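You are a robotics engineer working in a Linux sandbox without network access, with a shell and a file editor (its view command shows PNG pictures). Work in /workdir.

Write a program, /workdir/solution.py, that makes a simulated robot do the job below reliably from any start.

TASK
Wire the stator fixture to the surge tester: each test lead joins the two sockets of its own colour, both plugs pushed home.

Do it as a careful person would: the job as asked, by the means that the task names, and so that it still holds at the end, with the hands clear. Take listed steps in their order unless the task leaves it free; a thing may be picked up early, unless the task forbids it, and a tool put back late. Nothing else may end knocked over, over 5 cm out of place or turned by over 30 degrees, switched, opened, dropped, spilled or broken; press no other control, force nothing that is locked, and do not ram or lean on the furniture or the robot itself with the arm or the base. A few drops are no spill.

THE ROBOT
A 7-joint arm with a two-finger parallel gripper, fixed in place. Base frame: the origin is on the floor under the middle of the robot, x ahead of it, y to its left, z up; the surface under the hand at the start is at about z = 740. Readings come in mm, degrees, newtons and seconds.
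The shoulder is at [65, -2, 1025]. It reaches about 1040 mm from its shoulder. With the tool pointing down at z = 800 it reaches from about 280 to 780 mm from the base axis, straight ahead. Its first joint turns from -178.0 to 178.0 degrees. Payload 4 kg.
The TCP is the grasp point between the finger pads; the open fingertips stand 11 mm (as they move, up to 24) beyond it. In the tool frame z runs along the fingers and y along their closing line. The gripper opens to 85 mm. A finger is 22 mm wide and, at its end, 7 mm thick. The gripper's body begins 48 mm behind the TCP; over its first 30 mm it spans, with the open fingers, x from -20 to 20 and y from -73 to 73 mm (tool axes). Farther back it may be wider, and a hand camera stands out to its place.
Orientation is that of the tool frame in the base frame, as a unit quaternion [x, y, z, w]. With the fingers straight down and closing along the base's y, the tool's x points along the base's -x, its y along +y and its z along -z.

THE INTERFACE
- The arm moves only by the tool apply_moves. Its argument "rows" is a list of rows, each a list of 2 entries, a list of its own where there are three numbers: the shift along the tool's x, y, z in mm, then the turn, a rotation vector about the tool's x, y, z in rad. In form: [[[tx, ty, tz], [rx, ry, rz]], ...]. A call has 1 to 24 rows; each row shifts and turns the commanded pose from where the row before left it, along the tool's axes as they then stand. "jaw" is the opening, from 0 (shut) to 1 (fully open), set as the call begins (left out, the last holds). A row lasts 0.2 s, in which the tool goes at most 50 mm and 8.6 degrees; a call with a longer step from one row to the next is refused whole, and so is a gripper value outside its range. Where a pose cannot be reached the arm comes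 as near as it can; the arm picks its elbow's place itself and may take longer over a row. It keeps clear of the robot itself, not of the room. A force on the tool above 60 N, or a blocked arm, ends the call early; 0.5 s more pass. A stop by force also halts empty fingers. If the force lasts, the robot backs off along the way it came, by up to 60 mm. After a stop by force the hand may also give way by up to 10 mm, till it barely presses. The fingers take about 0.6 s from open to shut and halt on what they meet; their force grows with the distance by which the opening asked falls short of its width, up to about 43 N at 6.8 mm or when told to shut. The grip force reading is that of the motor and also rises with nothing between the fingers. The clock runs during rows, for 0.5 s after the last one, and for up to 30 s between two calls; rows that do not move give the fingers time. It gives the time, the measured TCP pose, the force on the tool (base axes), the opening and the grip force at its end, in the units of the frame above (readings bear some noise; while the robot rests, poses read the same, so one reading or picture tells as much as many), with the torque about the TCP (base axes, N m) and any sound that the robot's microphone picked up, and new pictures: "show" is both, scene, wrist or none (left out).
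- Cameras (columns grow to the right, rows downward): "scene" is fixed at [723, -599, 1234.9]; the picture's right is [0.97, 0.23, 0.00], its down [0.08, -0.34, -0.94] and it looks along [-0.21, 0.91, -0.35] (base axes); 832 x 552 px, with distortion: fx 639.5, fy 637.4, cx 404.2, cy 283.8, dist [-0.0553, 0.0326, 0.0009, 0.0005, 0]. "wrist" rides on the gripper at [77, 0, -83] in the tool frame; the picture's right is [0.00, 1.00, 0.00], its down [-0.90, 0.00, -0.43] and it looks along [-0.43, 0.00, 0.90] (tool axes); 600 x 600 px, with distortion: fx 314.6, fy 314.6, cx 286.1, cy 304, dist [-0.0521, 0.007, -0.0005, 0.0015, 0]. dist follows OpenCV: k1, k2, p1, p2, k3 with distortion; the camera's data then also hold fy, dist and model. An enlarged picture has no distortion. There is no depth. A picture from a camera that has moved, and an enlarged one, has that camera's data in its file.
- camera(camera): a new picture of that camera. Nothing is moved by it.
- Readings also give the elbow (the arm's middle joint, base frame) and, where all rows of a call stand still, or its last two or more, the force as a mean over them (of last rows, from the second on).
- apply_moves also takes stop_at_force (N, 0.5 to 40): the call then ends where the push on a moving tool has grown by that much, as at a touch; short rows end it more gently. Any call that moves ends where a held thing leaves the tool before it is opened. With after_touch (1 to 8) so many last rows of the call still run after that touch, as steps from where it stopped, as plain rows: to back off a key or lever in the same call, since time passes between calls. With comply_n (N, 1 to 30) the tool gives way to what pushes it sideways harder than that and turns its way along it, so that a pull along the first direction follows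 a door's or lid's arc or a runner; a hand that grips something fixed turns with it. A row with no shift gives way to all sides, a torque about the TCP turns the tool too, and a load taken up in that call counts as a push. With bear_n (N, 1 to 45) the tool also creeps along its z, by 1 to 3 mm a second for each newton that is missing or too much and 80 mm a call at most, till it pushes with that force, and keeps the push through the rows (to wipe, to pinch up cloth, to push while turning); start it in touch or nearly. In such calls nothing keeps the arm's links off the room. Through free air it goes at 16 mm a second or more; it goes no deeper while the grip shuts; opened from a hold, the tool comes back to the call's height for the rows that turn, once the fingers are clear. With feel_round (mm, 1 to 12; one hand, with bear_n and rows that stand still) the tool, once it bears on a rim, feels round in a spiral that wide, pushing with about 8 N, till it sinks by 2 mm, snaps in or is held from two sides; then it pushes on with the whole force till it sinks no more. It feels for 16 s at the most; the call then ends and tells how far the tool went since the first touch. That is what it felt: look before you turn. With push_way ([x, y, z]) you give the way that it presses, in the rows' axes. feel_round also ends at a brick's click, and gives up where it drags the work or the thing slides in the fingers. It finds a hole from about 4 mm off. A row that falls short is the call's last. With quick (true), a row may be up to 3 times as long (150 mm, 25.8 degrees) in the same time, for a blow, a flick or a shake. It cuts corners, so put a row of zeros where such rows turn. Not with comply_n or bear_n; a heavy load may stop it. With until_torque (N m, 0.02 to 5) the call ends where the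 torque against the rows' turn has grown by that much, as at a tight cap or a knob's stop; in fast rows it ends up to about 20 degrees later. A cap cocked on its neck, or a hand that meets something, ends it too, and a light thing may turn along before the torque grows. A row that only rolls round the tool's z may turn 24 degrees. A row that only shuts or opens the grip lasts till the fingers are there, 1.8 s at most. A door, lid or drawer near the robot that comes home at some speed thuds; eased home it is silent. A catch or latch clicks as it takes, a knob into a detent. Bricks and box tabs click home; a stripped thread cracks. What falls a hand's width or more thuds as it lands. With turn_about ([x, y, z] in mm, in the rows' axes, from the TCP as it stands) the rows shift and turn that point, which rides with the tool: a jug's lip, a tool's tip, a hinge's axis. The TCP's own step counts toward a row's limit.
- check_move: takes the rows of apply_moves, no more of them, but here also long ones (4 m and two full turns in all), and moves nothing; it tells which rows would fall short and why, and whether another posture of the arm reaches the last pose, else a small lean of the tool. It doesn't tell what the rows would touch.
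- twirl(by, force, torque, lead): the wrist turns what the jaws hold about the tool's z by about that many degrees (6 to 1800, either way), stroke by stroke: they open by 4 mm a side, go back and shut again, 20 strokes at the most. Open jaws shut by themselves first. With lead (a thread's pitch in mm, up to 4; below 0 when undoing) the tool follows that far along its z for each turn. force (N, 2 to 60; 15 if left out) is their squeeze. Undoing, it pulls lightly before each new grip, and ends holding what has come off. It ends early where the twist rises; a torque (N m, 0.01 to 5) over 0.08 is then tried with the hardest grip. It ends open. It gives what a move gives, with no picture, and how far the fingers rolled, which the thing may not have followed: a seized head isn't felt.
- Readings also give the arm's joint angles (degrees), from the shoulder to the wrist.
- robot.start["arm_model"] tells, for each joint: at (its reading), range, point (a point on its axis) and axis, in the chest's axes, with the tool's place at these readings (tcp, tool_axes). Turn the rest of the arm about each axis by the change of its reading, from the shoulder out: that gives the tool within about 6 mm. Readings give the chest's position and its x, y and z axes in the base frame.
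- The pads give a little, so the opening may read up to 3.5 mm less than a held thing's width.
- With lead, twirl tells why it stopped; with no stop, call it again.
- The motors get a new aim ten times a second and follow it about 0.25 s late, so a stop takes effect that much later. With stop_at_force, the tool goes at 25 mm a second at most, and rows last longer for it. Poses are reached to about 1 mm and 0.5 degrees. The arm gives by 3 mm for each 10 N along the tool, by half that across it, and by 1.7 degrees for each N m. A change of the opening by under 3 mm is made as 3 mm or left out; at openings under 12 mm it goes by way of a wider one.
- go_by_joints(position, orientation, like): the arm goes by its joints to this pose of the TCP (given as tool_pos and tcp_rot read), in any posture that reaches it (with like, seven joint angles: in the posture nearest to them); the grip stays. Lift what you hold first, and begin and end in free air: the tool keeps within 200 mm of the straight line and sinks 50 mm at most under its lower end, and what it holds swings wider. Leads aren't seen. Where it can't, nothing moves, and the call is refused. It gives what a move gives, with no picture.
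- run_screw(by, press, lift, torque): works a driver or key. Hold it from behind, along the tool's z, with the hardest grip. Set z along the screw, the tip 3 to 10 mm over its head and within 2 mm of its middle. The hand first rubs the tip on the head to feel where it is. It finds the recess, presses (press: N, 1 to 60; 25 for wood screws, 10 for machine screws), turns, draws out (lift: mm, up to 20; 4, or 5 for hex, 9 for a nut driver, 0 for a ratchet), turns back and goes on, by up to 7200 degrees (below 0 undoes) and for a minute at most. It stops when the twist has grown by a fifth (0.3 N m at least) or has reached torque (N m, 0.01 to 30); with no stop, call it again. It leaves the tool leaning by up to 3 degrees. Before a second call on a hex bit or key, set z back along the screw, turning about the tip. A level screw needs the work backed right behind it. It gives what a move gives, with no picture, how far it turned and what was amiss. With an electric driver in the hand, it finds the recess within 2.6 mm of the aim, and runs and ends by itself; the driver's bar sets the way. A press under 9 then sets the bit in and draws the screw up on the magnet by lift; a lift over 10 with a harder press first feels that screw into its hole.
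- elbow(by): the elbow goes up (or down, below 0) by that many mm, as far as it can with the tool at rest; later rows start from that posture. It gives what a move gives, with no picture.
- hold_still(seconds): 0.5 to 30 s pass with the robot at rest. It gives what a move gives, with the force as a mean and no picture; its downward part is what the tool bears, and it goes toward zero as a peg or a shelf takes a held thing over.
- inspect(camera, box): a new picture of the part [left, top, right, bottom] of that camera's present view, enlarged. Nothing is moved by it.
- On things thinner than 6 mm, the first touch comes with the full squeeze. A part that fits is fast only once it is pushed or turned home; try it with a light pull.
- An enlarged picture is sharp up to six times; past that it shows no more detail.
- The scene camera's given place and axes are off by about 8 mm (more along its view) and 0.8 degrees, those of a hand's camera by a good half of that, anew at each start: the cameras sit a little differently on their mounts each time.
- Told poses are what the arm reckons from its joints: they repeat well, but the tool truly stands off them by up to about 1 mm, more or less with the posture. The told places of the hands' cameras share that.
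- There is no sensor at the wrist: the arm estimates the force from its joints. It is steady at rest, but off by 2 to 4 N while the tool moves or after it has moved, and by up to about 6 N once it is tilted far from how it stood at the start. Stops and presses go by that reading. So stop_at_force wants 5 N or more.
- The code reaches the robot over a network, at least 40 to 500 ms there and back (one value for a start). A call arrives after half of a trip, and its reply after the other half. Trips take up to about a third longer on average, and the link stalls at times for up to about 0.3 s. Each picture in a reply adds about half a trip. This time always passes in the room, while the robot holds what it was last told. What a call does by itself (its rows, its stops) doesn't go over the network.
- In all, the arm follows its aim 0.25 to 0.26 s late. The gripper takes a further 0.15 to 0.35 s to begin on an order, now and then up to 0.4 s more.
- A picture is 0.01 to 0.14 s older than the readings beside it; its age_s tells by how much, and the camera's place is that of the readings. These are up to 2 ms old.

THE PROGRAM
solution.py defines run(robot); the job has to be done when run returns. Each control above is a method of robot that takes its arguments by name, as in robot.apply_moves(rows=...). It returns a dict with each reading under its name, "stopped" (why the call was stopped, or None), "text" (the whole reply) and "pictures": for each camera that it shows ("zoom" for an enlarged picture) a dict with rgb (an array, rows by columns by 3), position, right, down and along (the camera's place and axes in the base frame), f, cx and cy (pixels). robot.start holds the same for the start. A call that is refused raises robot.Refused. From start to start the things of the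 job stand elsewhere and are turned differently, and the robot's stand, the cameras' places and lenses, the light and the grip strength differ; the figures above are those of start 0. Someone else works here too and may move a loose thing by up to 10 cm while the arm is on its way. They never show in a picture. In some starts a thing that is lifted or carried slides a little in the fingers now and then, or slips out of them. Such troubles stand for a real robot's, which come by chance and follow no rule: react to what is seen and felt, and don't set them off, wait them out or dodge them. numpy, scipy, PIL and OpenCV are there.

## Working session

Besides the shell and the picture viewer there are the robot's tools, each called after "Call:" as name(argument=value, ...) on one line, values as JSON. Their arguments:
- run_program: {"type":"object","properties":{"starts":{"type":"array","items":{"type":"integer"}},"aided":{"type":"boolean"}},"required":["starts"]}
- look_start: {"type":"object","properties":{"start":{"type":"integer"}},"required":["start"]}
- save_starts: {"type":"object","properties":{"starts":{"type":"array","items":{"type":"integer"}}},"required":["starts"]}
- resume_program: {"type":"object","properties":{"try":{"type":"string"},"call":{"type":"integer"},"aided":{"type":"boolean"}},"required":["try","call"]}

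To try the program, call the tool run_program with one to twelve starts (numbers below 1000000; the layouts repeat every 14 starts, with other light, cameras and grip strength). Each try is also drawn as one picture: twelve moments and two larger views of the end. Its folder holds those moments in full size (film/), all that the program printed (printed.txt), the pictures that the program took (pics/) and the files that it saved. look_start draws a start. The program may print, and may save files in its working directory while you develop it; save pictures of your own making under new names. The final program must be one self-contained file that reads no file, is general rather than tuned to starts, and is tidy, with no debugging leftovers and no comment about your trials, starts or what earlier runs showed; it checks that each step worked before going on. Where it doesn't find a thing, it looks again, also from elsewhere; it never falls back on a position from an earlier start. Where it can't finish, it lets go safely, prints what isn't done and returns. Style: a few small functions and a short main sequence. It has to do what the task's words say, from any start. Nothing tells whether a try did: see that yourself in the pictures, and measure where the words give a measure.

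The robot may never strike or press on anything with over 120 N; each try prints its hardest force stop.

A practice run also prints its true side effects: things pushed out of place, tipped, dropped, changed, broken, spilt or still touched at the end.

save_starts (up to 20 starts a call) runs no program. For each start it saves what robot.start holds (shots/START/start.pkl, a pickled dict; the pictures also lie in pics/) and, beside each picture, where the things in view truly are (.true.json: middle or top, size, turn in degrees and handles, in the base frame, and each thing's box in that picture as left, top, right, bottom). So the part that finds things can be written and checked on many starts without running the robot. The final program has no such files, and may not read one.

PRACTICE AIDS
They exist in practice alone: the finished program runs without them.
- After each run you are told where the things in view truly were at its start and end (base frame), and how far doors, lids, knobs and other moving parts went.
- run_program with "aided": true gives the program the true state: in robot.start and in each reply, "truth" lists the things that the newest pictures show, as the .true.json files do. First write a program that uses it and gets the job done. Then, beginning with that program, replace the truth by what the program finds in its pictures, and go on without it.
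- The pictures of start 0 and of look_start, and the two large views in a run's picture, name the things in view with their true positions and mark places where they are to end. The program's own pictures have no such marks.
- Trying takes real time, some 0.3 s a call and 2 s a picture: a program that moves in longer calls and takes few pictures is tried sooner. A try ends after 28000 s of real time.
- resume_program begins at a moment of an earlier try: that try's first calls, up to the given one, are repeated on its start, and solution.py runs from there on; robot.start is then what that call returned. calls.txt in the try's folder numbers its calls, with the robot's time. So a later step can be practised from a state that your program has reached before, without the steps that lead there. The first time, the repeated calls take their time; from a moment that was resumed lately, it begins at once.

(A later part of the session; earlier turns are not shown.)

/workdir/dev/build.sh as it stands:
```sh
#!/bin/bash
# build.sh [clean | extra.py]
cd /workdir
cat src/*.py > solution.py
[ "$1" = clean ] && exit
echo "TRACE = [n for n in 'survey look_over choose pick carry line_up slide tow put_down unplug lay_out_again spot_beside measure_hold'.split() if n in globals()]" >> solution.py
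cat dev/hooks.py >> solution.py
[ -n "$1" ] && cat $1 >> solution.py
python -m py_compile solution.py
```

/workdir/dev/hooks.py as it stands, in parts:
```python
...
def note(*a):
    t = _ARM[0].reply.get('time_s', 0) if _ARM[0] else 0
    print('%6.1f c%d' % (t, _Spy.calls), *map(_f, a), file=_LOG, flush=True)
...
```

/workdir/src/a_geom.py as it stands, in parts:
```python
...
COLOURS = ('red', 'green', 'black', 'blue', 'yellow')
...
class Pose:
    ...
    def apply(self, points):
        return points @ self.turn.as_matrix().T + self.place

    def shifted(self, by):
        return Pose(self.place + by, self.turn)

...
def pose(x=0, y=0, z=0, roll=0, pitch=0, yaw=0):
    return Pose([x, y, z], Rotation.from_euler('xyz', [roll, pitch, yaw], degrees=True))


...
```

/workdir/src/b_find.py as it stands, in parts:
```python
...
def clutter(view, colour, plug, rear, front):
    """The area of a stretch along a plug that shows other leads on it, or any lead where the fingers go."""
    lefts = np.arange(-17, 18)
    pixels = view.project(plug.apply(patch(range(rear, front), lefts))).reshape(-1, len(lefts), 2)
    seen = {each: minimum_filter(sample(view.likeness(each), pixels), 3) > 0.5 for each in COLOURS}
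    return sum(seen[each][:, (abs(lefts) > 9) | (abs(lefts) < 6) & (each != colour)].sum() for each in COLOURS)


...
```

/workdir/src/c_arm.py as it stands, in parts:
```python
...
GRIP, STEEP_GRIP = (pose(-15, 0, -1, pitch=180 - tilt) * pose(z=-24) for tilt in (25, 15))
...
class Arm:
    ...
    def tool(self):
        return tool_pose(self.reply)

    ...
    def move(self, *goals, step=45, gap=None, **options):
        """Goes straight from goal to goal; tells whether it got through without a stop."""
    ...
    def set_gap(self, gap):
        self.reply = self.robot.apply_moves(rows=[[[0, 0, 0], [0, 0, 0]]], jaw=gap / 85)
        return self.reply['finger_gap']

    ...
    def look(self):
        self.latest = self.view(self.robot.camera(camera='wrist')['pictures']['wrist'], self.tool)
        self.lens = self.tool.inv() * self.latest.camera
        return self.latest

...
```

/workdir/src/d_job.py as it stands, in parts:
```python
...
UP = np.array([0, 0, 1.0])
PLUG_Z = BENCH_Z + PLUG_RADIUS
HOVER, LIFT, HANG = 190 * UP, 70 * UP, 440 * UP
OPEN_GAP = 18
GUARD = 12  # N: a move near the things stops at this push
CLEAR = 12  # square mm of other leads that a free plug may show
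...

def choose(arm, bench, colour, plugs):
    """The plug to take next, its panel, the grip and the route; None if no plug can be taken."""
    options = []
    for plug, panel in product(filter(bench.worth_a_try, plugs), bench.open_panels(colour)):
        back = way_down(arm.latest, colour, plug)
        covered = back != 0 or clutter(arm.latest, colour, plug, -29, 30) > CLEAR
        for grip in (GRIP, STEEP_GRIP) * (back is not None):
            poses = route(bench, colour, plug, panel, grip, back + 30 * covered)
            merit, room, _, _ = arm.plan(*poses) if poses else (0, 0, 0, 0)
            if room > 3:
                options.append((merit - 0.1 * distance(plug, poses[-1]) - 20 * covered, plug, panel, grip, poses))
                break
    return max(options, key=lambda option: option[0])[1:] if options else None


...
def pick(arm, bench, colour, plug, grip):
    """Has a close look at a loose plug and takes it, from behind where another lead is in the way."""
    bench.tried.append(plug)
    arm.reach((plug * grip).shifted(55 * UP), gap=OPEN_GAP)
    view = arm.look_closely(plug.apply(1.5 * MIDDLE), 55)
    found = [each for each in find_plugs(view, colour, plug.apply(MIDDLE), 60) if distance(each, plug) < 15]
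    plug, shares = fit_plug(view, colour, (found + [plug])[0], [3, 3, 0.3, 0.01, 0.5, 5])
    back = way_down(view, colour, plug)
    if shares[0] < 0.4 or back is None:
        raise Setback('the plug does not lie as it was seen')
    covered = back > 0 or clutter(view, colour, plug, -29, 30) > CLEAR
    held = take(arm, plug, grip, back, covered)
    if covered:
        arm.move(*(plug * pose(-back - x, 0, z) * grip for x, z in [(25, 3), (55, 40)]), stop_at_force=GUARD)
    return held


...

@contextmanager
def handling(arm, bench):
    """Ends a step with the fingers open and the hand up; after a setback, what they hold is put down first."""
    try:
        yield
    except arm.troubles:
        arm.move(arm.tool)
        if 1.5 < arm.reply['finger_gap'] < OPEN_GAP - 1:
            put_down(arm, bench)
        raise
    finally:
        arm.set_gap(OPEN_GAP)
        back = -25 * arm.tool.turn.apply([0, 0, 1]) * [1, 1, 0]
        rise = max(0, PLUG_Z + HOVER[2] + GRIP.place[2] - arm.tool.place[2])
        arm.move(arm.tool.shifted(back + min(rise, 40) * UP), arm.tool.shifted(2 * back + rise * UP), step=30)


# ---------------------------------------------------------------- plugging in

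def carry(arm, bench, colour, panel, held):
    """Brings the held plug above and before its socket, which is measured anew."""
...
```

```bash
cd /workdir && cat src/a_geom.py src/c_arm.py
```

```text
"""Wires the stator fixture to the surge tester with five colour-coded test leads."""
from collections import Counter
from contextlib import contextmanager, suppress
from functools import lru_cache
from itertools import permutations, product

import cv2
import numpy as np
from scipy.ndimage import gaussian_filter1d, map_coordinates, minimum_filter
from scipy.optimize import least_squares
from scipy.spatial import ConvexHull, QhullError
from scipy.spatial.transform import Rotation

COLOURS = ('red', 'green', 'black', 'blue', 'yellow')
# log(red / green) + i log(blue / green), taken against the bench top
HUES = {'red': 0.95 - 0.14j, 'green': -0.46 - 0.58j, 'black': 0.1 - 0.07j, 'blue': -0.23 + 0.38j,
        'yellow': 0.28 - 0.95j, 'brass': 0.2 - 0.4j}
BENCH_Z = 740.0
SOCKET_HEIGHT, SOCKET_PITCH, DISC_RADIUS = 48.0, 36.0, 11.0
PLUG_RADIUS, BARREL_LENGTH, PIN_LENGTH = 6.5, 30.0, 14.0
SUNK = 2.0  # how far a barrel that is home goes in past the socket's disc
CELL = 2.0  # the grain of top views


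# ---------------------------------------------------------------- geometry (mm, degrees)

class Pose:
    """A rigid placement; a * b is b given in the axes of a."""

    def __init__(self, place, turn):
        self.place, self.turn = np.array(place, float), turn

    def __mul__(self, other):
        return Pose(self.apply(other.place), self.turn * other.turn)

    def inv(self):
        return Pose(-self.turn.inv().apply(self.place), self.turn.inv())

    def apply(self, points):
        return points @ self.turn.as_matrix().T + self.place

    def shifted(self, by):
        return Pose(self.place + by, self.turn)

    @property
    def heading(self):
        x, y, _ = self.turn.apply([1, 0, 0])
        return np.degrees(np.arctan2(y, x))


def pose(x=0, y=0, z=0, roll=0, pitch=0, yaw=0):
    return Pose([x, y, z], Rotation.from_euler('xyz', [roll, pitch, yaw], degrees=True))


def tool_pose(reply):
    return Pose(reply['tool_pos'], Rotation.from_quat(reply['tcp_rot']))


def ring(x, radius, count=24):
    """A circle round the x axis."""
    angles = np.linspace(0, 2 * np.pi, count, endpoint=False)
    return np.c_[np.full(count, x), radius * np.cos(angles), radius * np.sin(angles)]


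def patch(aheads, lefts):
    """A level grid of points."""
    return np.array([(x, y, 0.0) for x in aheads for y in lefts])


def between(start, goal, part):
    change = start.inv() * goal
    return start * Pose(change.place * part, Rotation.from_rotvec(change.turn.as_rotvec() * part))


def along(goals, count):
    """The poses on straight moves from goal to goal, count to a move."""
    return [goals[0]] + [between(a, b, (i + 1) / count) for a, b in zip(goals, goals[1:]) for i in range(count)]


def distance(a, b):
    return np.linalg.norm(a.place - b.place)


def wrap(angle):
    return (angle + 180) % 360 - 180


# ---------------------------------------------------------------- pictures

class View:
    """A picture with the model of its camera; colours are judged against the bench top's."""

    def __init__(self, picture, correction=pose(), bench=None):
        axes = np.array([picture[key] for key in ('right', 'down', 'along')])
        self.camera = correction * Pose(picture['position'], Rotation.from_matrix(axes.T))
        self.focal = np.array([picture['f'], picture.get('fy', picture['f'])])
        self.centre = np.array([picture['cx'], picture['cy']])
        self.distortion = picture.get('dist', np.zeros(5))
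        self.picture, self.finger_row = picture, np.inf
        self.likeness = lru_cache(self.likeness)
        self.level = np.log(cv2.GaussianBlur(np.asarray(picture['rgb'], np.float32), (0, 0), 0.7) + 8)
        upper = self.level[:len(self.level) // 2:4, ::4].reshape(-1, 3)
        self.bench = np.median(upper[upper[:, 2] >= np.median(upper[:, 2])], axis=0) if bench is None else bench

    def likeness(self, colour):
        """An image that is 1 on this colour and 0 on the bench and on other colours."""
        red, green, blue = np.moveaxis(self.level - self.bench, -1, 0)
        hue = (red - green) + 1j * (blue - green)
        if colour == 'bench':
            return np.clip(2 - 10 * np.abs(hue), 0, 1) * np.clip(4 + (red + green + blue) * 2, 0, 1)
        if colour == 'black':
            darkness = np.clip(-(red + green + blue) / 1.5 - 0.3, 0, 1)
            unlike_shadow = np.clip(cv2.GaussianBlur(red - green, (0, 0), 1) / HUES[colour].real, 0, 1)
            return darkness * unlike_shadow * np.clip(2 - 5 * np.abs(hue - HUES[colour]), 0, 1)
        ratio = hue / HUES[colour]
        return np.clip(ratio.real - np.abs(ratio.imag), 0, 1)

    def project(self, points):
        x, y, z = np.moveaxis(self.camera.inv().apply(points), -1, 0)
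        x, y = np.clip([x, y] / np.maximum(z, 1e-3), -1.6, 1.6)
        k1, k2, p1, p2, k3 = self.distortion
        r2 = x * x + y * y
        gain = 1 + r2 * (k1 + r2 * (k2 + r2 * k3)) + 2 * (p1 * y + p2 * x)
        return np.stack([x * gain + p2 * r2, y * gain + p1 * r2], -1) * self.focal + self.centre

    def share(self, colour, points):
        """The share of these points that show a colour."""
        return np.mean(sample(self.likeness(colour), self.project(points)) > 0.5)

    def shows(self, point):
        column, row = self.project(point)
        return 40 < column < self.level.shape[1] - 40 and 40 < row < self.finger_row - 25


def sample(image, pixels, outside=0.0):
    return map_coordinates(image, [pixels[..., 1], pixels[..., 0]], order=1, cval=outside)


def outline(view, placed, body, count=48):
    """Points of a convex body that lie on its outline, and the outline's normals in the picture."""
    pixels = view.project(placed.apply(body))
    loop = ConvexHull(pixels).vertices
    loop = np.r_[loop, loop[0]]
    sides = np.diff(pixels[loop], axis=0)
    lengths = np.linalg.norm(sides, axis=1)
    at = np.interp((np.arange(count) + 0.5) / count * lengths.sum(), np.r_[0, np.cumsum(lengths)], range(len(loop)))
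    side, part = at.astype(int), at[:, None] % 1
    points = body[loop[side]] * (1 - part) + body[loop[side + 1]] * part
    return points, sides[side, ::-1] * [1, -1] / lengths[side, None]


def covers(view, placed, body, pixels):
    """Which pixels lie inside the outline of a convex body."""
    sides = ConvexHull(view.project(placed.apply(body))).equations
    return (pixels @ sides[:, :2].T + sides[:, 2] < 0).all(1)


def find_edges(view, placed, body, image, reach):
    """Where the image falls off within reach (mm) of the body's outline: points, normals, pixels, steps."""
    points, normals = outline(view, placed, body)
    scale = view.focal[0] / np.linalg.norm(placed.place + placed.turn.apply(body.mean(0)) - view.camera.place)
    offsets = np.arange(-reach * scale - 2, reach * scale + 2, 0.25)
    lines = view.project(placed.apply(points))[:, None] + normals[:, None] * offsets[:, None]
    fall = -10 * np.nan_to_num(gaussian_filter1d(sample(image, lines, np.nan), 4, order=1, mode='nearest'))
    best = (fall * np.exp(-0.5 * (offsets / offsets[0]) ** 2)).argmax(1)
    each = np.arange(len(points))
    return points, normals / (0.3 + scale * reach / 4), lines[each, best], fall[each, best]


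def fit(view, parts, guess, spread, reaches=(4, 2, 1, 0.6)):
    """Lays the outlines of parts, as (body, image that is high on it), on the picture.

    spread is the doubt in the guess along and about its own axes. Gives the pose and, for each
    part, the share of its outline that was found.
    """
    change = np.zeros(6)
    for reach in reaches:
        found = [find_edges(view, guess * pose(*change), body, image, reach) for body, image in parts]
        points, normals, pixels, steps = map(np.concatenate, zip(*found))
        weights = np.clip(steps / 0.2 - 0.5, 0, 1)

        def misses(values):
            return ((view.project((guess * pose(*values)).apply(points)) - pixels) * normals).sum(1)

        def costs(values):
            miss = misses(values)
            return np.r_[weights * miss / np.sqrt(1 + miss ** 2), values / spread]

        change = least_squares(costs, change, x_scale=spread, max_nfev=20).x
    met = (weights > 0.3) & (np.abs(misses(change)) < 3)
    return guess * pose(*change), met.reshape(len(parts), -1).mean(1)


# ---------------------------------------------------------------- the arm

# The tool on a plug: leaning forward, with the camera behind; the steeper grip reaches nearer to the robot.
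GRIP, STEEP_GRIP = (pose(-15, 0, -1, pitch=180 - tilt) * pose(z=-24) for tilt in (25, 15))
SWINGS = np.radians(np.r_[-80:0:10, 10:90:10])
MAST = np.array([-60.0, 170.0])  # the post on the robot's stand, which the elbow has to miss


class Setback(Exception):
    """A step did not work out; the plug is to be tried afresh."""


def rows_between(start, goal, step):
    change = start.inv() * goal
    turn = change.turn.as_rotvec()
    count = int(max(1, np.ceil(np.linalg.norm(change.place) / step), np.ceil(np.linalg.norm(turn) / 0.14)))
    return [[Rotation.from_rotvec(-turn * i / count).apply(change.place / count).tolist(), (turn / count).tolist()]
            for i in range(count)]


class Arm:
    """The robot's controls, its latest readings and a model of its joints."""

    def __init__(self, robot):
        self.robot, self.reply, self.mount, self.free_force = robot, robot.start, pose(), np.zeros(3)
        self.troubles = (Setback, robot.Refused, QhullError)
        model = robot.start['arm_model']
        points = np.array(model['point'] + [model['tcp']]) + robot.start['chest position']
        self.shoulder = np.r_[points[0, :2], points[1, 2]]
        self.links = np.linalg.norm(np.diff(points[1::2], axis=0), axis=1)
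        self.limits = np.array(model['range'])

    @property
    def tool(self):
        return tool_pose(self.reply)

    @property
    def force(self):
        return np.array(self.reply['contact_force'])

    def heard(self, sound):
        return sound in str(self.reply.get('heard'))

    def move(self, *goals, step=45, gap=None, **options):
        """Goes straight from goal to goal; tells whether it got through without a stop."""
        rows = sum((rows_between(a, b, step) for a, b in zip((self.tool,) + goals, goals)), [])
        if gap is not None:
            options['jaw'] = gap / 85
        for first in range(0, len(rows), 24):
            self.reply = self.robot.apply_moves(rows=rows[first:first + 24], **options)
            if self.reply['stopped']:
                return False
        return True

    def reach(self, *goals, **options):
        if not self.move(*goals, **options) or distance(self.tool, goals[-1]) > 8:
            raise Setback('the move was cut short')

    def settle(self, goal, within):
        for _ in range(3):
            miss = goal.inv() * self.tool
            if np.linalg.norm(miss.place) < within and miss.turn.magnitude() < within / 50:
                break
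            self.reach(goal)

    def set_gap(self, gap):
        self.reply = self.robot.apply_moves(rows=[[[0, 0, 0], [0, 0, 0]]], jaw=gap / 85)
        return self.reply['finger_gap']

    def view(self, picture, tool, bench=None):
        view = View(picture, tool * self.mount * tool.inv(), bench)
        view.finger_row = view.project(tool.apply(np.array([11.0, 0, 22])))[1]
        return view

    def look(self):
        self.latest = self.view(self.robot.camera(camera='wrist')['pictures']['wrist'], self.tool)
        self.lens = self.tool.inv() * self.latest.camera
        return self.latest

    def look_closely(self, point, half):
        """An enlarged view of what lies round a point, half mm to each side."""
        x, y, z = (self.tool * self.lens).inv().apply(point)
        half = min(299, half / z * self.latest.focal[0])
        middle = np.clip(np.array([x, y]) / z * self.latest.focal + self.latest.centre, half, 599 - half)
        reply = self.robot.inspect(camera='wrist', box=np.r_[middle - half, middle + half].astype(int).tolist())
        return self.view(reply['pictures']['zoom'], self.tool, self.latest.bench)

    def postures(self, tool):
        """Joint angles, elbow places and room to the limits at a pose, by wrist flip and elbow swing."""
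        upper, fore, hand = self.links
        line = tool.apply(np.array([0, 0, -hand])) - self.shoulder
        span = np.linalg.norm(line)
        ahead = min(upper, (upper ** 2 - fore ** 2 + span ** 2) / (2 * span))
        left = np.cross([0, 0, 1], line) / np.linalg.norm(line[:2])
        out = np.outer(np.cos(SWINGS), np.cross(line / span, left)) + np.outer(np.sin(SWINGS), left)
        elbows = ahead * line / span + np.sqrt(upper ** 2 - ahead ** 2) * out
        turn, angles = Rotation.identity(), []
        for link in (elbows, line - elbows):
            x, y, z = turn.inv().apply(link).T
            angles += [np.arctan2(y, x), np.arctan2(np.hypot(x, y), z)]
            turn = turn * Rotation.from_euler('ZY', np.transpose(angles[-2:]))
        wrist = (turn.inv() * tool.turn * pose(yaw=180).turn).as_euler('ZYZ')
        joints = np.degrees(np.c_[np.transpose(angles), wrist]) * [1, 1, -1, 1, -1, 1, -1]
        joints = np.stack([joints, wrap(joints * [1, 1, 1, 1, 1, -1, 1] + [0, 0, 0, 0, 180, 0, 180])])
        room = np.minimum(joints - self.limits[:, 0], self.limits[:, 1] - joints).min(2)
        off_mast = np.linalg.norm((self.shoulder + elbows)[:, :2] - MAST, axis=1)
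        room = np.minimum(room, np.minimum((off_mast - 130) / 3, joints[..., 3] - 15))
        return joints, self.shoulder + elbows, room

    def posture(self):
        """The present wrist flip and elbow swing."""
        elbows = self.postures(self.tool)[1]
        return int(self.reply['joint angles'][5] < 0), np.linalg.norm(elbows - self.reply['elbow'], axis=1).argmin()

    def plan(self, *goals):
        """The posture that suits a path best, as (merit, room to the limits, flip, swing)."""
        joints, _, room = map(np.array, zip(*(self.postures(tool) for tool in along(goals, 5))))
        unbroken = np.abs(np.diff(joints, axis=0)).max((0, 3), initial=0) < 120
        room = np.where(unbroken, room.min(0), -90)
        flip, swing = self.posture()
        kept = (np.arange(2)[:, None] == flip) & (SWINGS * SWINGS[swing] > 0)
        merit = np.minimum(room, 22) + 11 * kept - 2 * np.abs(SWINGS - SWINGS[swing])
        best = np.unravel_index(merit.argmax(), merit.shape)
        return merit[best], room[best], *best

    def stance(self, bearing, radius, z):
        """A tool pose that looks outward from the shoulder."""
        return pose(*self.shoulder[:2], z, yaw=bearing) * pose(x=radius) * (GRIP if radius > 420 else STEEP_GRIP)

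    def travel(self, *goals):
        """Takes the empty hand, from up high, to the first goal in a posture that suits them all."""
        _, room, flip, swing = self.plan(*goals)
        if room < 0:
            raise Setback('out of reach')
        now = self.posture()
        if now[0] != flip or SWINGS[now[1]] * SWINGS[swing] < 0 or not self.can_follow(goals[0]):
            self.change_posture(goals[0], flip, swing)
        self.reach(goals[0])
        if abs(self.posture()[1] - swing) > 1:
            self.reply = self.robot.elbow(by=float(self.postures(self.tool)[1][swing, 2] - self.reply['elbow'][2]))

    def can_follow(self, *goals):
        rows = [[(a.inv() * b).place.tolist(), (a.inv() * b).turn.as_rotvec().tolist()]
                for a, b in zip((self.tool,) + goals, goals)]
        return not self.robot.check_move(rows=rows).get('would fall short')

    def change_posture(self, goal, flip, swing):
        """Turns the wrist or the elbow over, high above the bench and near to the goal."""
        self.move(self.tool.shifted([0, 0, max(0, 1010 - self.tool.place[2])]))
        x, y, _ = goal.place - self.shoulder
        places = [self.stance(np.degrees(np.arctan2(y, x)) - aside, radius, 1000).place
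                  for aside in (0, 15) for radius in (450, 520)]
        options = [Pose(place, pose(yaw=yaw).turn * goal.turn) for place in places for yaw in (0, -25, 25)]
        for tool in sorted(options, key=lambda tool: -min(20, self.postures(tool)[2][flip, swing]))[:5]:
            try:
                self.reply = self.robot.go_by_joints(
                    position=tool.place.tolist(), orientation=tool.turn.as_quat().tolist(),
                    like=self.postures(tool)[0][flip, swing].tolist())
            except self.robot.Refused:
                continue
            if not self.reply['stopped']:
                return
        raise Setback('no way to the posture wanted')
```

```bash
cd /workdir && cat src/b_find.py
```

```text
def top_view(view, images, centre, half):
    """The images as seen from above on the level plane through centre: the cells' places and values."""
    steps = np.arange(-half, half, CELL)
    cells = centre + np.stack(np.meshgrid(steps, steps, [0], indexing='ij'), -1)[:, :, 0]
    pixels = view.project(cells)
    pixels[pixels[..., 1] > view.finger_row] = -1
    return cells, np.stack([sample(image, pixels) for image in images], -1)


def probe(values, seeds, headings, offsets):
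    """The values at offsets (ahead + i left) from seed cells, as [seed, heading, offset, image]."""
    turned = np.exp(1j * np.radians(headings))[:, None] * np.array(offsets) / CELL
    rows, columns = (np.clip(seeds[:, k, None, None] + np.rint(part).astype(int), 0, len(values) - 1)
                     for k, part in enumerate((turned.real, turned.imag)))
    return values[rows, columns]


def peaks(scores, places, least, apart):
    """Indices of the best scores, no two of them closer than apart."""
    kept = []
    for i in np.argsort(-scores):
        if scores[i] > least and all(np.linalg.norm(places[i] - places[k]) > apart for k in kept):
            kept.append(i)
    return kept


# ---------------------------------------------------------------- the things
# A panel's x axis points into it at the middle socket; a plug's runs from the barrel's front along the pin.

SOCKET_Y = SOCKET_PITCH * np.arange(2, -3, -1)
BARREL = np.vstack([ring(0, 5), ring(-1.7, PLUG_RADIUS), ring(-28.6, PLUG_RADIUS), ring(-BARREL_LENGTH, 5.3)])
BOOT = np.vstack([ring(-BARREL_LENGTH, 3.55), ring(-38.9, 3.55), ring(-40, 2.6)])
DISC, HOLE = ring(0, DISC_RADIUS, 48), ring(0, 2.45, 48)
MIDDLE = np.array([-BARREL_LENGTH / 2, 0, 0])
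PAD = np.array([(side * (6 + 5 * np.cos(a)), y, z) for side in (-1, 1) for y in (0, 1.4)
                for a, z in [(0, -26.3)] + [(a, 6 + 5 * np.sin(a)) for a in np.linspace(0, np.pi / 2, 7)]])


def mount_error(views, gap):
    """How the hand camera is off, from the open finger pads in views given in the tool's axes."""
    view, dark = views[0], -np.max([each.level.mean(2) for each in views], axis=0)
    pads = [(PAD + [0, gap / 2, 0]) * [1, side, 1] for side in (-1, 1)]
    points, normals = map(np.concatenate, zip(*(outline(view, pose(), pad, 32) for pad in pads)))
    shifts = np.mgrid[-18:19, -18:19, -18:19].reshape(3, -1).T
    pixels = view.project(points + shifts[:, None])
    contrast = np.clip(sample(dark, pixels - 2 * normals) - sample(dark, pixels + 2 * normals), 0, 0.5).mean(1)
    seen, shares = fit(view, [(pad, dark) for pad in pads], pose(*shifts[contrast.argmax()]),
                       np.array([5, 5, 5, 0.3, 0.3, 0.3]), (2, 1, 0.6))
    return seen.inv() if shares.mean() > 0.5 else None


def fit_panel(view, guess, colours, reaches=(6, 3, 1.5, 0.8)):
    """The panel's pose from the outlines of its discs, and how many discs' worth of outline agree."""
    discs = [(DISC + [0, y, 0], view.likeness(colour)) for y, colour in zip(SOCKET_Y, colours)]
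    placed, shares = fit(view, discs, guess, np.array([10, 10, 1, 0.01, 0.01, 5]), reaches)
    return placed, shares.sum()


def find_panels(view, centre, half):
    """Rows of five sockets, one of each colour, as (colours from left to right, pose, agreement)."""
    cells, values = top_view(view, [view.likeness(colour) for colour in COLOURS], centre, half)
    values = cv2.GaussianBlur(values, (0, 0), 1.2)
    reds = np.argwhere(values[::2, ::2, 0] > 0.4)[:1500] * 2
    headings = np.arange(-180, 180, 3)
    sight = cells[tuple(reds.T)] - view.camera.place
    facing = np.cos(np.radians(headings) - np.arctan2(sight[:, 1:2], sight[:, :1])) > 0.2
    rows = []
    for red_y in SOCKET_Y:
        across = SOCKET_Y - red_y
        discs = sum(probe(values, reds, headings, 1j * (across + side)) for side in (-6, 6)) / 2
        gaps = probe(values, reds, headings, 1j * (across[1:] + SOCKET_PITCH / 2)).max(3).mean(2)
        scores = (discs.max(2).mean(2) + discs.max(2).min(2) - gaps) * facing
        for i in peaks(scores.max(1), cells[tuple(reds.T)], 0.6, 30)[:2]:
            best = scores[i].argmax()
            order = max(permutations(range(5)), key=lambda each: discs[i, best, range(5), each].sum())
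            colours = tuple(COLOURS[k] for k in order)
            guess = pose(*cells[tuple(reds[i])], yaw=headings[best]) * pose(y=-red_y)
            rows.append((colours, *fit_panel(view, guess, colours)))
    return sorted(rows, key=lambda row: -row[2])


def fit_plug(view, colour, guess, spread, reaches=(4, 2, 1)):
    """A plug's pose from the outlines of its barrel and boot, and the share of each that agrees."""
    return fit(view, [(part, view.likeness(colour)) for part in (BARREL, BOOT)], guess, np.array(spread), reaches)


def find_plugs(view, colour, centre, half):
    """Poses of the plugs of a colour that lie on the bench, the clearest first."""
    cells, values = top_view(view, [view.likeness(each) for each in (colour, 'brass', 'bench')], centre, half)
    own, brass, bench = np.ascontiguousarray(np.moveaxis(values, -1, 0))
    seeds = np.argwhere((cv2.blur(own, (5, 5)) > 0.6) & (cv2.blur(bench, (25, 25)) > 0.35))
    headings = np.arange(-180, 180, 6)

    def mean(image, aheads, lefts):
        return probe(image, seeds, headings, patch(aheads, lefts) @ [1, 1j, 0]).mean(2)

    scores = (mean(own, (-12, -6, 0, 6, 12), (-4, 0, 4)) - mean(own, (-10, 0, 10), (-12, 12))
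              + 0.3 * mean(own, (-20, -26, -32), (0,)) - 0.3 * mean(own, (-24, -32), (-8, 8))
              + 0.3 * mean(brass, (20, 23, 26), (0,)) - 0.6 * mean(own, (22, 34), (-5, 5)))
    plugs, marks = [], []
    for i in peaks(scores.max(1), cells[tuple(seeds.T)], 0.8, 12)[:6]:
        guess = pose(*cells[tuple(seeds[i])], yaw=headings[scores[i].argmax()]) * pose(*-MIDDLE)
        placed, shares = fit_plug(view, colour, guess, [4, 4, 0.3, 0.01, 0.5, 8])
        plugs.append(placed)
        marks.append(scores[i].max() + shares[0])
    return [plugs[i] for i in peaks(np.array(marks), [plug.apply(1.5 * MIDDLE) for plug in plugs], 1.5, 14)]


def clutter(view, colour, plug, rear, front):
    """The area of a stretch along a plug that shows other leads on it, or any lead where the fingers go."""
    lefts = np.arange(-17, 18)
    pixels = view.project(plug.apply(patch(range(rear, front), lefts))).reshape(-1, len(lefts), 2)
    seen = {each: minimum_filter(sample(view.likeness(each), pixels), 3) > 0.5 for each in COLOURS}
    return sum(seen[each][:, (abs(lefts) > 9) | (abs(lefts) < 6) & (each != colour)].sum() for each in COLOURS)


def find_cable(view, colour, centre, half):
    """Poses on the stretches of a colour's cable that have room for the fingers on both sides."""
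    cells, values = top_view(view, [view.likeness(each) for each in (colour, 'bench')], centre, half)
    own, bench = np.ascontiguousarray(np.moveaxis(values, -1, 0))
    seeds, headings = np.argwhere(own > 0.6), np.arange(0, 180, 10)
    beside = patch(range(-12, 13, 4), (-17, -14, -11, 11, 14, 17)) @ [1, 1j, 0]
    scores = (probe(own, seeds, headings, np.arange(-12, 13, 3)).mean(2)
              + 3 * (probe(bench, seeds, headings, beside) > 0.3).mean(2))
    places = cells[tuple(seeds.T)]
    return [pose(*places[i], yaw=headings[scores[i].argmax()]) for i in peaks(scores.max(1), places, 3.5, 6)]


def stand_out(view, colour, socket):
    """How far a plug in this socket is short of home, by the shape of its rear end; None without a plug."""
    if view.share(colour, socket.apply(patch(range(-28, -15), range(-5, 6)))) < 0.4:
        return None
    pixels = view.project(socket.apply(patch(np.arange(-60, -16, 0.5), np.r_[-8.5:-2:0.5, 2.5:9:0.5])))
    outs = np.arange(-2, PIN_LENGTH, 0.5)
    plugs = [socket * pose(x=SUNK - out) for out in outs]
    shapes = [covers(view, plug, BARREL, pixels) | covers(view, plug, BOOT, pixels) for plug in plugs]
    agreement = np.corrcoef(sample(view.likeness(colour), pixels), shapes)[0, 1:]
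    return outs[agreement.argmax()] if agreement.max() > 0.3 else None
```

```bash
cd /workdir && ls runs/026_start200 runs/026_start200/pics | head -50; grep STATE runs/026_start200/printed.txt | cut -c1-300; cat /tmp/extra.py; cat dev/hooks.py; cat dev/resume.py; cat dev/jm.py
```

```text
runs/026_start200:
calls.txt
film
film.png
log.txt
p001__run0.jpg
p001__run0.pkl
p002_state.jpg
p002_state.pkl
p003_state.jpg
p003_state.pkl
p004_state.jpg
p004_state.pkl
p005_state.jpg
p005_state.pkl
pics
printed.txt
solution.py

runs/026_start200/pics:
187_wrist.json
187_wrist.png
191_wrist.json
191_wrist.png
193_wrist.json
193_wrist.png
195_wrist.json
195_wrist.png
197_wrist.json
197_wrist.png

def _run0(robot):
    robot.start = dict(robot.start); robot.start.setdefault('arm_model', {'at': [-30.12, 22.11, -67.72, 84.5, 20.48, 86.77, 142.68], 'range': [[-175.0, 175.0], [-126.0, 126.0], [-175.0, 175.0], [2.0, 145.0], [-175.0, 175.0], [-117.0, 117.0], [-175.0, 175.0]], 'point': [[60.0, 0.0, -128.4], [57.3, -4.7, 0.0], [122.6, -49.9, 194.9], [187.6, -84.8, 392.0], [349.9, 45.8, 383.2], [434.1, 109.8, 377.5], [434.6, 110.1, 210.1]], 'axis': [[0.0, 0.0, 1.0], [0.5017, 0.865, 0.0], [-0.3256, 0.1889, -0.9264], [-0.5514, 0.7581, 0.3483], [-0.7958, -0.6032, 0.0532], [-0.6041, 0.7969, -0.0011], [-0.0032, -0.001, 1.0]], 'slides': [False, False, False, False, False, False, False], 'tcp': [435.0, 110.2, 68.0], 'tool_axes': [[-1.0, 0.0028, -0.0031], [0.0028, 1.0, 0.001], [0.0032, 0.001, -1.0]]}); robot.start.setdefault('chest position', [0.1, -0.0, 1024.9])
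    arm = Arm(robot); arm.mount = Pose([-1.1174860733111274, 1.4854105247770275, 2.4472508634102756], Rotation.from_quat([-0.0011364354624766376, 0.00040139761426259365, -0.0008753113161610349, 0.999998890611632]))
    arm.reply = robot.hold_still(seconds=0.5); arm.look()
    bench = Bench({('red', 'yellow', 'blue', 'black', 'green'): Pose([381.8296947550456, 475.948667362306, 787.6410466737348], Rotation.from_quat([2.5359204784609916e-05, -2.4401832830534844e-05, 0.38232630555221286, 0.9240273777568808])), ('blue', 'red', 'yellow', 'green', 'black'): Pose([543.3417311789691, 309.80811439648704, 786.0472924775851], Rotation.from_quat([5.731185173507647e-07, -5.195790501950089e-05, 0.37523629261170655, 0.9269291893165678]))}); bench.done = {(('red', 'yellow', 'blue', 'black', 'green'), 'red'), (('blue', 'red', 'yellow', 'green', 'black'), 'black'), (('blue', 'red', 'yellow', 'green', 'black'), 'red')} or set()
    probe_run(arm, bench)
def probe_run(arm, bench):
    def state(tag): note('STATE', tag, arm.tool, arm.force); arm.look()
    arm.set_gap(OPEN_GAP); t0 = arm.tool; plug = t0 * GRIP.inv()
    arm.move(plug * pose(-10, 0, 40) * GRIP, step=30); state('up40')
    arm.move(plug * pose(-50, 0, 60) * pose(pitch=25) * GRIP, step=30); state('vertical')
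    arm.move(plug * pose(-60, 0, 70) * pose(pitch=40) * GRIP, step=30); state('beyond')
    arm.move(plug * pose(-60, 0, 190) * GRIP, step=30, stop_at_force=8); state('top')


# ================================================================ development hooks
import pickle as _pk, time as _tm, traceback as _tb
_LOG = open('log.txt', 'w'); _N = [0]; _ARM = [None]; _BENCH = [None]
def _f(x):
    if isinstance(x, Pose):
        e = x.turn.as_euler('xyz', degrees=True)
        return '<%.1f %.1f %.1f|%.1f %.1f %.1f>' % (*x.place, *e) + (str(x.info) if hasattr(x, 'info') else '')
    if isinstance(x, np.ndarray): return str(np.round(x, 2).tolist())
    if isinstance(x, (float, np.floating)): return '%.2f' % x
    if isinstance(x, tuple) and len(x) == 5 and isinstance(x[0], str): return 'T' if x[0] == 'red' else 'F' if x[0] == 'blue' else str(x)
    if isinstance(x, list) and len(x) > 5 and isinstance(x[0], Pose): return '[route]'
    if isinstance(x, (list, tuple)): return '[' + ' '.join(map(_f, x)) + ']'
    if isinstance(x, dict): return '{' + ' '.join(_f(k) + ':' + _f(v) for k, v in x.items()) + '}'
    if isinstance(x, (Arm, Bench, View)): return ''
    return str(x)
def note(*a):
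    t = _ARM[0].reply.get('time_s', 0) if _ARM[0] else 0
    print('%6.1f c%d' % (t, _Spy.calls), *map(_f, a), file=_LOG, flush=True)
class _Spy:
    calls = 0; truth = None
    def __init__(s, r): s.r = r; s.start = r.start; s.Refused = r.Refused
    def __getattr__(s, n):
        def call(**k):
            _Spy.calls += 1
            try: out = getattr(s.r, n)(**k)
            except s.Refused as e: note('  REFUSED', n, str(e)[:150]); raise
            _Spy.truth = out.get('truth') or _Spy.truth
            if out.get('stopped'): note('  STOP', n, out['stopped'], out.get('contact_force'), out.get('tool_pos'))
            if out.get('heard'): note('  HEARD', out['heard'])
            if n == 'check_move' and out.get('would fall short'): note('  check', str(out['would fall short'])[:160])
            if n in ('go_by_joints', 'elbow'): note('  ' + n, k.get('like') and np.round(k['like']), k.get('by'), out['joint angles'])
            return out
        return call
def _trace(name, owner=None, args=True):
    fn = getattr(owner, name) if owner else globals()[name]
    def w(*a, **k):
        try: out = fn(*a, **k)
        except Setback as e: note(name, 'SETBACK', e, _ARM[0].tool, _ARM[0].reply['joint angles'], _ARM[0].reply['finger_gap']); raise
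        note(name, *(a if args else []), '->', out, 'J', np.round(_ARM[0].reply['joint angles']).astype(int) if name in ('pick', 'line_up', 'travel') else '')
        return out
    setattr(owner, name, w) if owner else globals().__setitem__(name, w)
_view0, _init0, _binit0, _fit0, _run0 = Arm.view, Arm.__init__, Bench.__init__, fit, run
def _init(s, r): _ARM[0] = s; _init0(s, r)
def _binit(s, p): _BENCH[0] = s; _binit0(s, p)
def _view(s, picture, tool, bench=None):
    v = _view0(s, picture, tool, bench); _N[0] += 1; v.n = _N[0]
    import sys as _s; who = _s._getframe(2).f_code.co_name
    v.name = 'p%03d_%s' % (v.n, who); note('PIC', v.name)
    b = _BENCH[0]
    _pk.dump(dict(picture=picture, tool=(tool.place, tool.turn.as_quat()), mount=(s.mount.place, s.mount.turn.as_quat()), bench=bench,
                  truth=_Spy.truth, panels=b and {k: (p.place, p.turn.as_quat()) for k, p in b.panels.items()}, done=b and set(b.done)), open(v.name + '.pkl', 'wb'))
    v.canvas = np.ascontiguousarray(picture['rgb'][..., ::-1]).copy(); cv2.imwrite(v.name + '.jpg', v.canvas)
    return v
def fit(view, parts, guess, spread, reaches=(4, 2, 1, 0.6)):
    placed, shares = _fit0(view, parts, guess, spread, reaches)
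    if hasattr(view, 'canvas') and 'hover' not in view.name and 'survey' not in view.name:
        note('  fit', guess.inv() * placed, shares)
        for body, _ in parts:
            for u in view.project(placed.apply(outline(view, placed, body, 32)[0])):
                cv2.circle(view.canvas, (int(round(u[0])), int(round(u[1]))), 1, (255, 0, 255), -1)
        cv2.imwrite(view.name + '.jpg', view.canvas)
    return placed, shares
Arm.view, Arm.__init__, Bench.__init__ = _view, _init, _binit
for _n in TRACE: _trace(_n)
_trace('travel', Arm, False)
import sys as _sys
_heard0, _read0, _stand0, _outs = Arm.heard, read_panel, stand_out, {}
def _heard(s, sound):
    f = _sys._getframe(1); l = f.f_locals
    if f.f_code.co_name == 'slide' and l.get('push') is not _outs.get('last'):
        _outs['last'] = l['push']; note('push', l['socket'].inv() * s.tool * l['held'], l['push'], s.reply.get('heard'), s.reply['finger_gap'])
    return _heard0(s, sound)
Arm.heard = _heard
def stand_out(view, colour, socket): _outs[colour] = _stand0(view, colour, socket); return _outs[colour]
def _read(arm, bench, panel):
    was = [key[1] for key in bench.done if key[0] == panel]; out = _read0(arm, bench, panel)
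    note('seats', panel, {c: _outs[c] for c in panel}, was); return out
read_panel = _read
def SNAP(arm):
    _N[0] += 1; n = 'p%03d_scene' % _N[0]; note('PIC', n, arm.tool, arm.force)
    cv2.imwrite(n + '.jpg', np.ascontiguousarray(arm.robot.camera(camera='scene')['pictures']['scene']['rgb'][..., ::-1]))
def run(robot):
    t = _tm.time()
    try: _run0(_Spy(robot))
    except Exception: note(_tb.format_exc()); print(_tb.format_exc()[-600:])
    b = _BENCH[0]
    print('END done', b and len(b.done), 'sim', _ARM[0].reply.get('time_s'), 'real', round(_tm.time() - t))
import sys,pickle,glob,re
# resume.py run_name call [python statement] -> /tmp/extra.py, state taken from the last picture before that call
d,call=sys.argv[1],int(sys.argv[2]); s=int(d.split('start')[1])
names=[m[2] for l in open(f'/workdir/runs/{d}/log.txt') if (m:=re.search(r' c(\d+) PIC (p\d+_\w+)',l)) and int(m[1])<=call and 'scene' not in m[2]]
p=pickle.load(open(f'/workdir/runs/{d}/{names[-1]}.pkl','rb')); st=pickle.load(open(f'/workdir/shots/{s%14}/start.pkl','rb'))
L=lambda t:'Pose(%s, Rotation.from_quat(%s))'%(t[0].tolist(),t[1].tolist())
open('/tmp/extra.py','w').write(f'''
def _run0(robot):
    robot.start = dict(robot.start); robot.start.setdefault('arm_model', {st['arm_model']!r}); robot.start.setdefault('chest position', {list(st['chest position'])!r})
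    arm = Arm(robot); arm.mount = {L(p['mount'])}
    arm.reply = robot.hold_still(seconds=0.5); arm.look()
    bench = Bench({{{', '.join('%r: %s'%(k,L(v)) for k,v in p['panels'].items())}}}); bench.done = {p['done']!r} or set()
    {sys.argv[3] if len(sys.argv)>3 else 'wire(arm, bench)'}
''')
print(names[-1],len(p['done']))
import sys,glob,cv2,numpy as np
# jm.py cols width run:n ... : montage of saved pictures (wrist ones upright and cropped, scene ones cropped)
import pickle
cols,size=int(sys.argv[1]),int(sys.argv[2]); t=[]; d=None
for a in sys.argv[3:]:
    if ':' in a: d,a=a.split(':')
    if a=='end': f=sorted(glob.glob('/workdir/runs/%s/film/*.png'%d))[-1]; im=cv2.imread(f)
    else:
        f=glob.glob('/workdir/runs/%s/p%03d_*.jpg'%(d,int(a)))[0]; im=cv2.imread(f)
        if 'scene' not in f:
            im=np.ascontiguousarray(pickle.load(open(f[:-3]+'pkl','rb'))['picture']['rgb'][...,::-1]) if any(k in f for k in ('hover','carry','unplug','inspect')) else im
            im=(im[:400] if any(k in f for k in ('hover','carry','unplug')) else im[:int(im.shape[1]*2/3)] if 'inspect' in f else cv2.copyMakeBorder(im,0,0,0,im.shape[0]//2,0))[::-1,::-1]
    im=cv2.resize(im,(size,size*2//3),interpolation=cv2.INTER_AREA); im=np.clip(im*(150/max(60,np.percentile(im,70))),0,255).astype(np.uint8)
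    cv2.putText(im,d.split('start')[1]+' '+f.split('/')[-1][:-4],(3,14),0,.5,(0,255,255),1); t.append(im)
while len(t)%cols: t.append(t[0]*0)
cv2.imwrite('/workdir/v/m.png',np.vstack([np.hstack(t[i:i+cols]) for i in range(0,len(t),cols)]))
```

```bash
cd /workdir && grep STATE runs/026_start200/log.txt | cut -c1-300; python - <<'E'
import cv2,numpy as np,glob
fs=sorted(glob.glob('runs/026_start200/p00*.jpg'))
t=[cv2.resize(cv2.imread(f)[::-1,::-1],(400,400)) for f in fs]; t.append(cv2.resize(cv2.imread(sorted(glob.glob('runs/026_start200/film/*.png'))[-1]),(400,400)))
cv2.imwrite('v/m.png',np.vstack([np.hstack(t[:3]),np.hstack(t[3:])]))
E
```

```text
 201.3 c4 STATE up40 <384.7 423.2 851.3|177.6 26.7 -135.5> [-0.9, 1.2, 1.4]
 202.8 c6 STATE vertical <362.8 402.7 876.6|177.8 1.7 -134.7> [1.7, 0.1, -0.1]
 204.0 c8 STATE beyond <363.3 399.5 890.4|177.9 -13.5 -133.7> [0.7, -0.6, -0.7]
 209.1 c10 STATE top <348.5 380.7 998.1|177.4 26.6 -135.6> [0.3, -1.3, 0.0]
```

View /workdir/v/m.png

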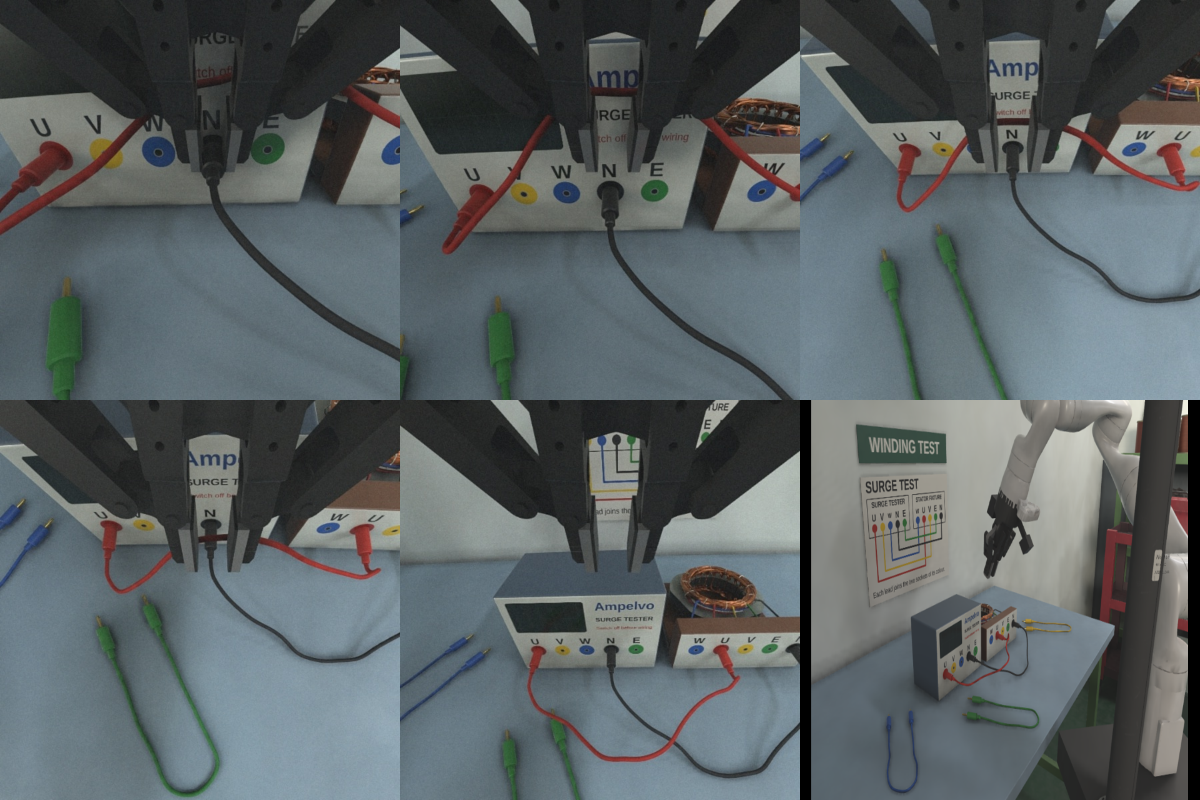

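```bash
cd /workdir && python - <<'E'
p='src/d_job.py'; s=open(p).read()
old=s[s.index("    finally:\n        arm.set_gap(OPEN_GAP)"):s.index("\n\n# ---------------------------------------------------------------- plugging in")]
s=s.replace(old,"    finally:\n        withdraw(arm)\n")
s=s.replace('''@contextmanager
def handling(''','''def withdraw(arm):
    """Opens the fingers and takes the hand up; a lead that hangs on them is shed by tipping them back."""
    arm.set_gap(OPEN_GAP)
    back = -25 * arm.tool.turn.apply([0, 0, 1]) * [1, 1, 0]
    rise = max(0, PLUG_Z + HOVER[2] + GRIP.place[2] - arm.tool.place[2])
    low, high = arm.tool.shifted(back + min(rise, 40) * UP), arm.tool.shifted(2 * back + rise * UP)
    if not arm.move(low, high, stop_at_force=7):
        level = pose(*low.place, yaw=low.heading)
        tipped = [level * pose(30, 0, z, roll=180, pitch=-15) for z in (35, max(35, rise - 40))]
        arm.move(low, *tipped, high, stop_at_force=GUARD)


@contextmanager
def handling(''')
s=s.replace("covered = back != 0 or clutter(arm.latest, colour, plug, -29, 30) > CLEAR","covered = is_covered(arm.latest, colour, plug)")
s=s.replace("covered = back > 0 or clutter(view, colour, plug, -29, 30) > CLEAR","covered = is_covered(view, colour, plug)")
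s=s.replace('''def choose(arm''','''def is_covered(view, colour, plug):
    """Whether another lead runs over a plug or just ahead of its pin."""
    return clutter(view, colour, plug, -29, 55) >= CLEAR


def choose(arm''')
open(p,'w').write(s)
p='src/b_find.py'; s=open(p).read()
old="    return sum(seen[each][:, (abs(lefts) > 9) | (abs(lefts) < 6) & (each != colour)].sum() for each in COLOURS)\n"
new='''    lanes = {each: (abs(lefts) > 9) | (each != colour) & ((abs(lefts) < 6) | (each != 'black')) for each in COLOURS}
    return sum(seen[each][:, lanes[each]].sum() for each in COLOURS)
'''
assert old in s
s=s.replace(old,new)
open(p,'w').write(s)
E
grep -n "def pick" -A16 src/d_job.py; python dev/resume.py 024_start200 159 "probe_run(arm, bench)"; cat >> /tmp/extra.py <<'E'
def probe_run(arm, bench):
    withdraw(arm); note('STATE', arm.tool, arm.force); arm.look()
E
dev/build.sh /tmp/extra.py
```

```text
207:def pick(arm, bench, colour, plug, grip):
208-    """Has a close look at a loose plug and takes it, from behind where another lead is in the way."""
209-    bench.tried.append(plug)
210-    arm.reach((plug * grip).shifted(55 * UP), gap=OPEN_GAP)
211-    view = arm.look_closely(plug.apply(1.5 * MIDDLE), 55)
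212-    found = [each for each in find_plugs(view, colour, plug.apply(MIDDLE), 60) if distance(each, plug) < 15]
213-    plug, shares = fit_plug(view, colour, (found + [plug])[0], [3, 3, 0.3, 0.01, 0.5, 5])
214-    back = way_down(view, colour, plug)
215-    if shares[0] < 0.4 or back is None:
216-        raise Setback('the plug does not lie as it was seen')
217-    covered = is_covered(view, colour, plug)
218-    held = take(arm, plug, grip, back, covered)
219-    if covered:
220-        arm.move(*(plug * pose(-back - x, 0, z) * grip for x, z in [(25, 3), (55, 40)]), stop_at_force=GUARD)
221-    return held
222-
223-
p025_line_up 3
```

Call:
resume_program(try="024_start200", call=159, aided=true)

```text
start 200: the program ran to its end; ended at 213 s after 6 calls; force stops 0; side effects: none; picture: runs/027_start200/film.png
truly, at the start (base frame, mm): blue test lead middle [135.0, 632.0, 743.0]; blue test plug middle [241.0, 684.0, 746.0], turned -79.0 degrees; blue test plug middle [253.0, 625.0, 746.0], turned -79.0 degrees; green test lead middle [228.0, 335.0, 743.0]; green test plug middle [235.0, 454.0, 746.0], turned -18.0 degrees; green test plug middle [292.0, 435.0, 746.0], turned -18.0 degrees; red test lead middle [323.0, 277.0, 743.0]; red test plug middle [380.0, 379.0, 746.0], turned -43.0 degrees; red test plug middle [425.0, 338.0, 746.0], turned -43.0 degrees; black test lead middle [376.0, 207.0, 743.0]; black test plug middle [468.0, 282.0, 746.0], turned -67.0 degrees; black test plug middle [492.0, 227.0, 746.0], turned -67.0 degrees; yellow test lead middle [662.0, 54.0, 743.0]; yellow test plug middle [653.0, 172.0, 746.0], turned -11.0 degrees; yellow test plug middle [712.0, 161.0, 746.0], turned -11.0 degrees; surge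 tester middle [423.0, 518.0, 815.0], turned -45.0 degrees
truly, at the end (base frame, mm): blue test lead middle [135.0, 632.0, 743.0]; blue test plug middle [241.0, 684.0, 746.0], turned -79.0 degrees; blue test plug middle [253.0, 625.0, 746.0], turned -79.0 degrees; green test lead middle [228.0, 335.0, 743.0]; green test plug middle [235.0, 454.0, 746.0], turned -18.0 degrees; green test plug middle [292.0, 435.0, 746.0], turned -18.0 degrees; red test lead middle [365.0, 376.0, 829.0]; red test plug middle [322.0, 518.0, 788.0], turned -45.0 degrees; red test plug middle [507.0, 327.0, 788.0], turned -47.0 degrees; black test lead middle [428.0, 285.0, 765.0]; black test plug middle [398.0, 442.0, 788.0], turned -45.0 degrees; black test plug middle [582.0, 249.0, 788.0], turned -46.0 degrees; yellow test lead middle [662.0, 54.0, 743.0]; yellow test plug middle [653.0, 172.0, 746.0], turned -11.0 degrees; yellow test plug middle [712.0, 161.0, 746.0], turned -11.0 degrees; surge tester middle [423.0, 518.0, 815.0], turned -45.0 degrees
END done 3 sim 212.4 real 40
```

```bash
cd /workdir && cat runs/027_start200/log.txt | cut -c1-200; python - <<'E'
import cv2,numpy as np,glob
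fs=sorted(glob.glob('runs/027_start200/p00*.jpg'))
t=[cv2.resize(cv2.imread(f)[::-1,::-1],(450,450)) for f in fs]; t.append(cv2.resize(cv2.imread(sorted(glob.glob('runs/027_start200/film/*.png'))[-1]),(450,450)))
cv2.imwrite('v/m.png',np.hstack(t))
E
```

```text
 198.6 c2 PIC p001__run0
 200.3 c4   STOP apply_moves stopped in row 3: the force on the tool changed by as much as was asked; the commanded pose now lies on the row's line, as far along as the tool got [1.20 -1.60 -4.00] [38
 212.4 c5 STATE <375.2 414.9 957.9|177.7 26.8 -135.3> [1.8, -1.0, -0.1]
 212.4 c6 PIC p002_probe_run
```

View /workdir/v/m.png

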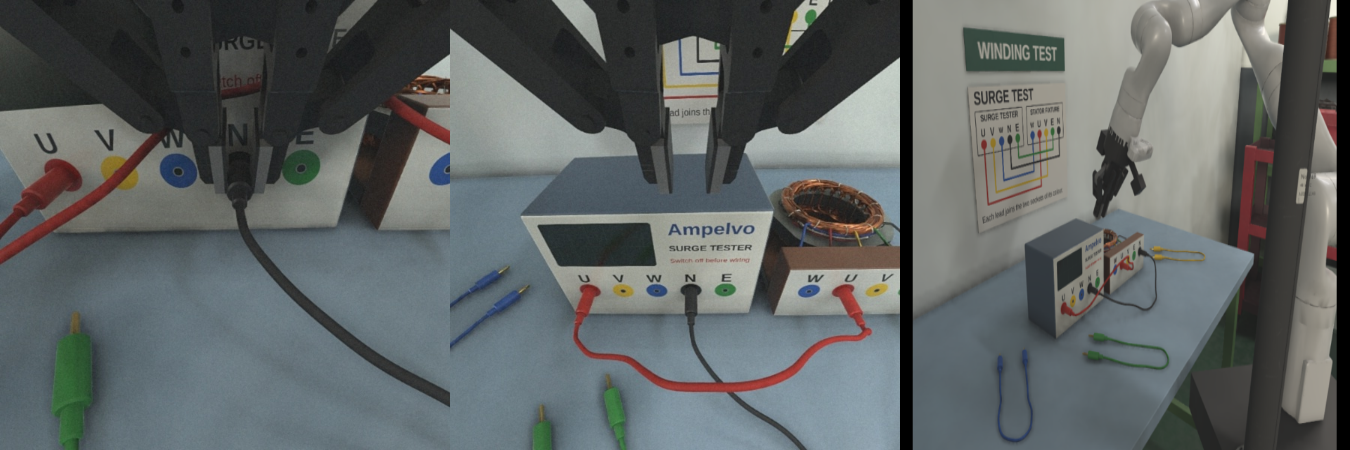

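```bash
cd /workdir && dev/build.sh && cp solution.py dev/solution_028.py && awk 'length>120' src/*.py | wc -l
```

```text
0
```

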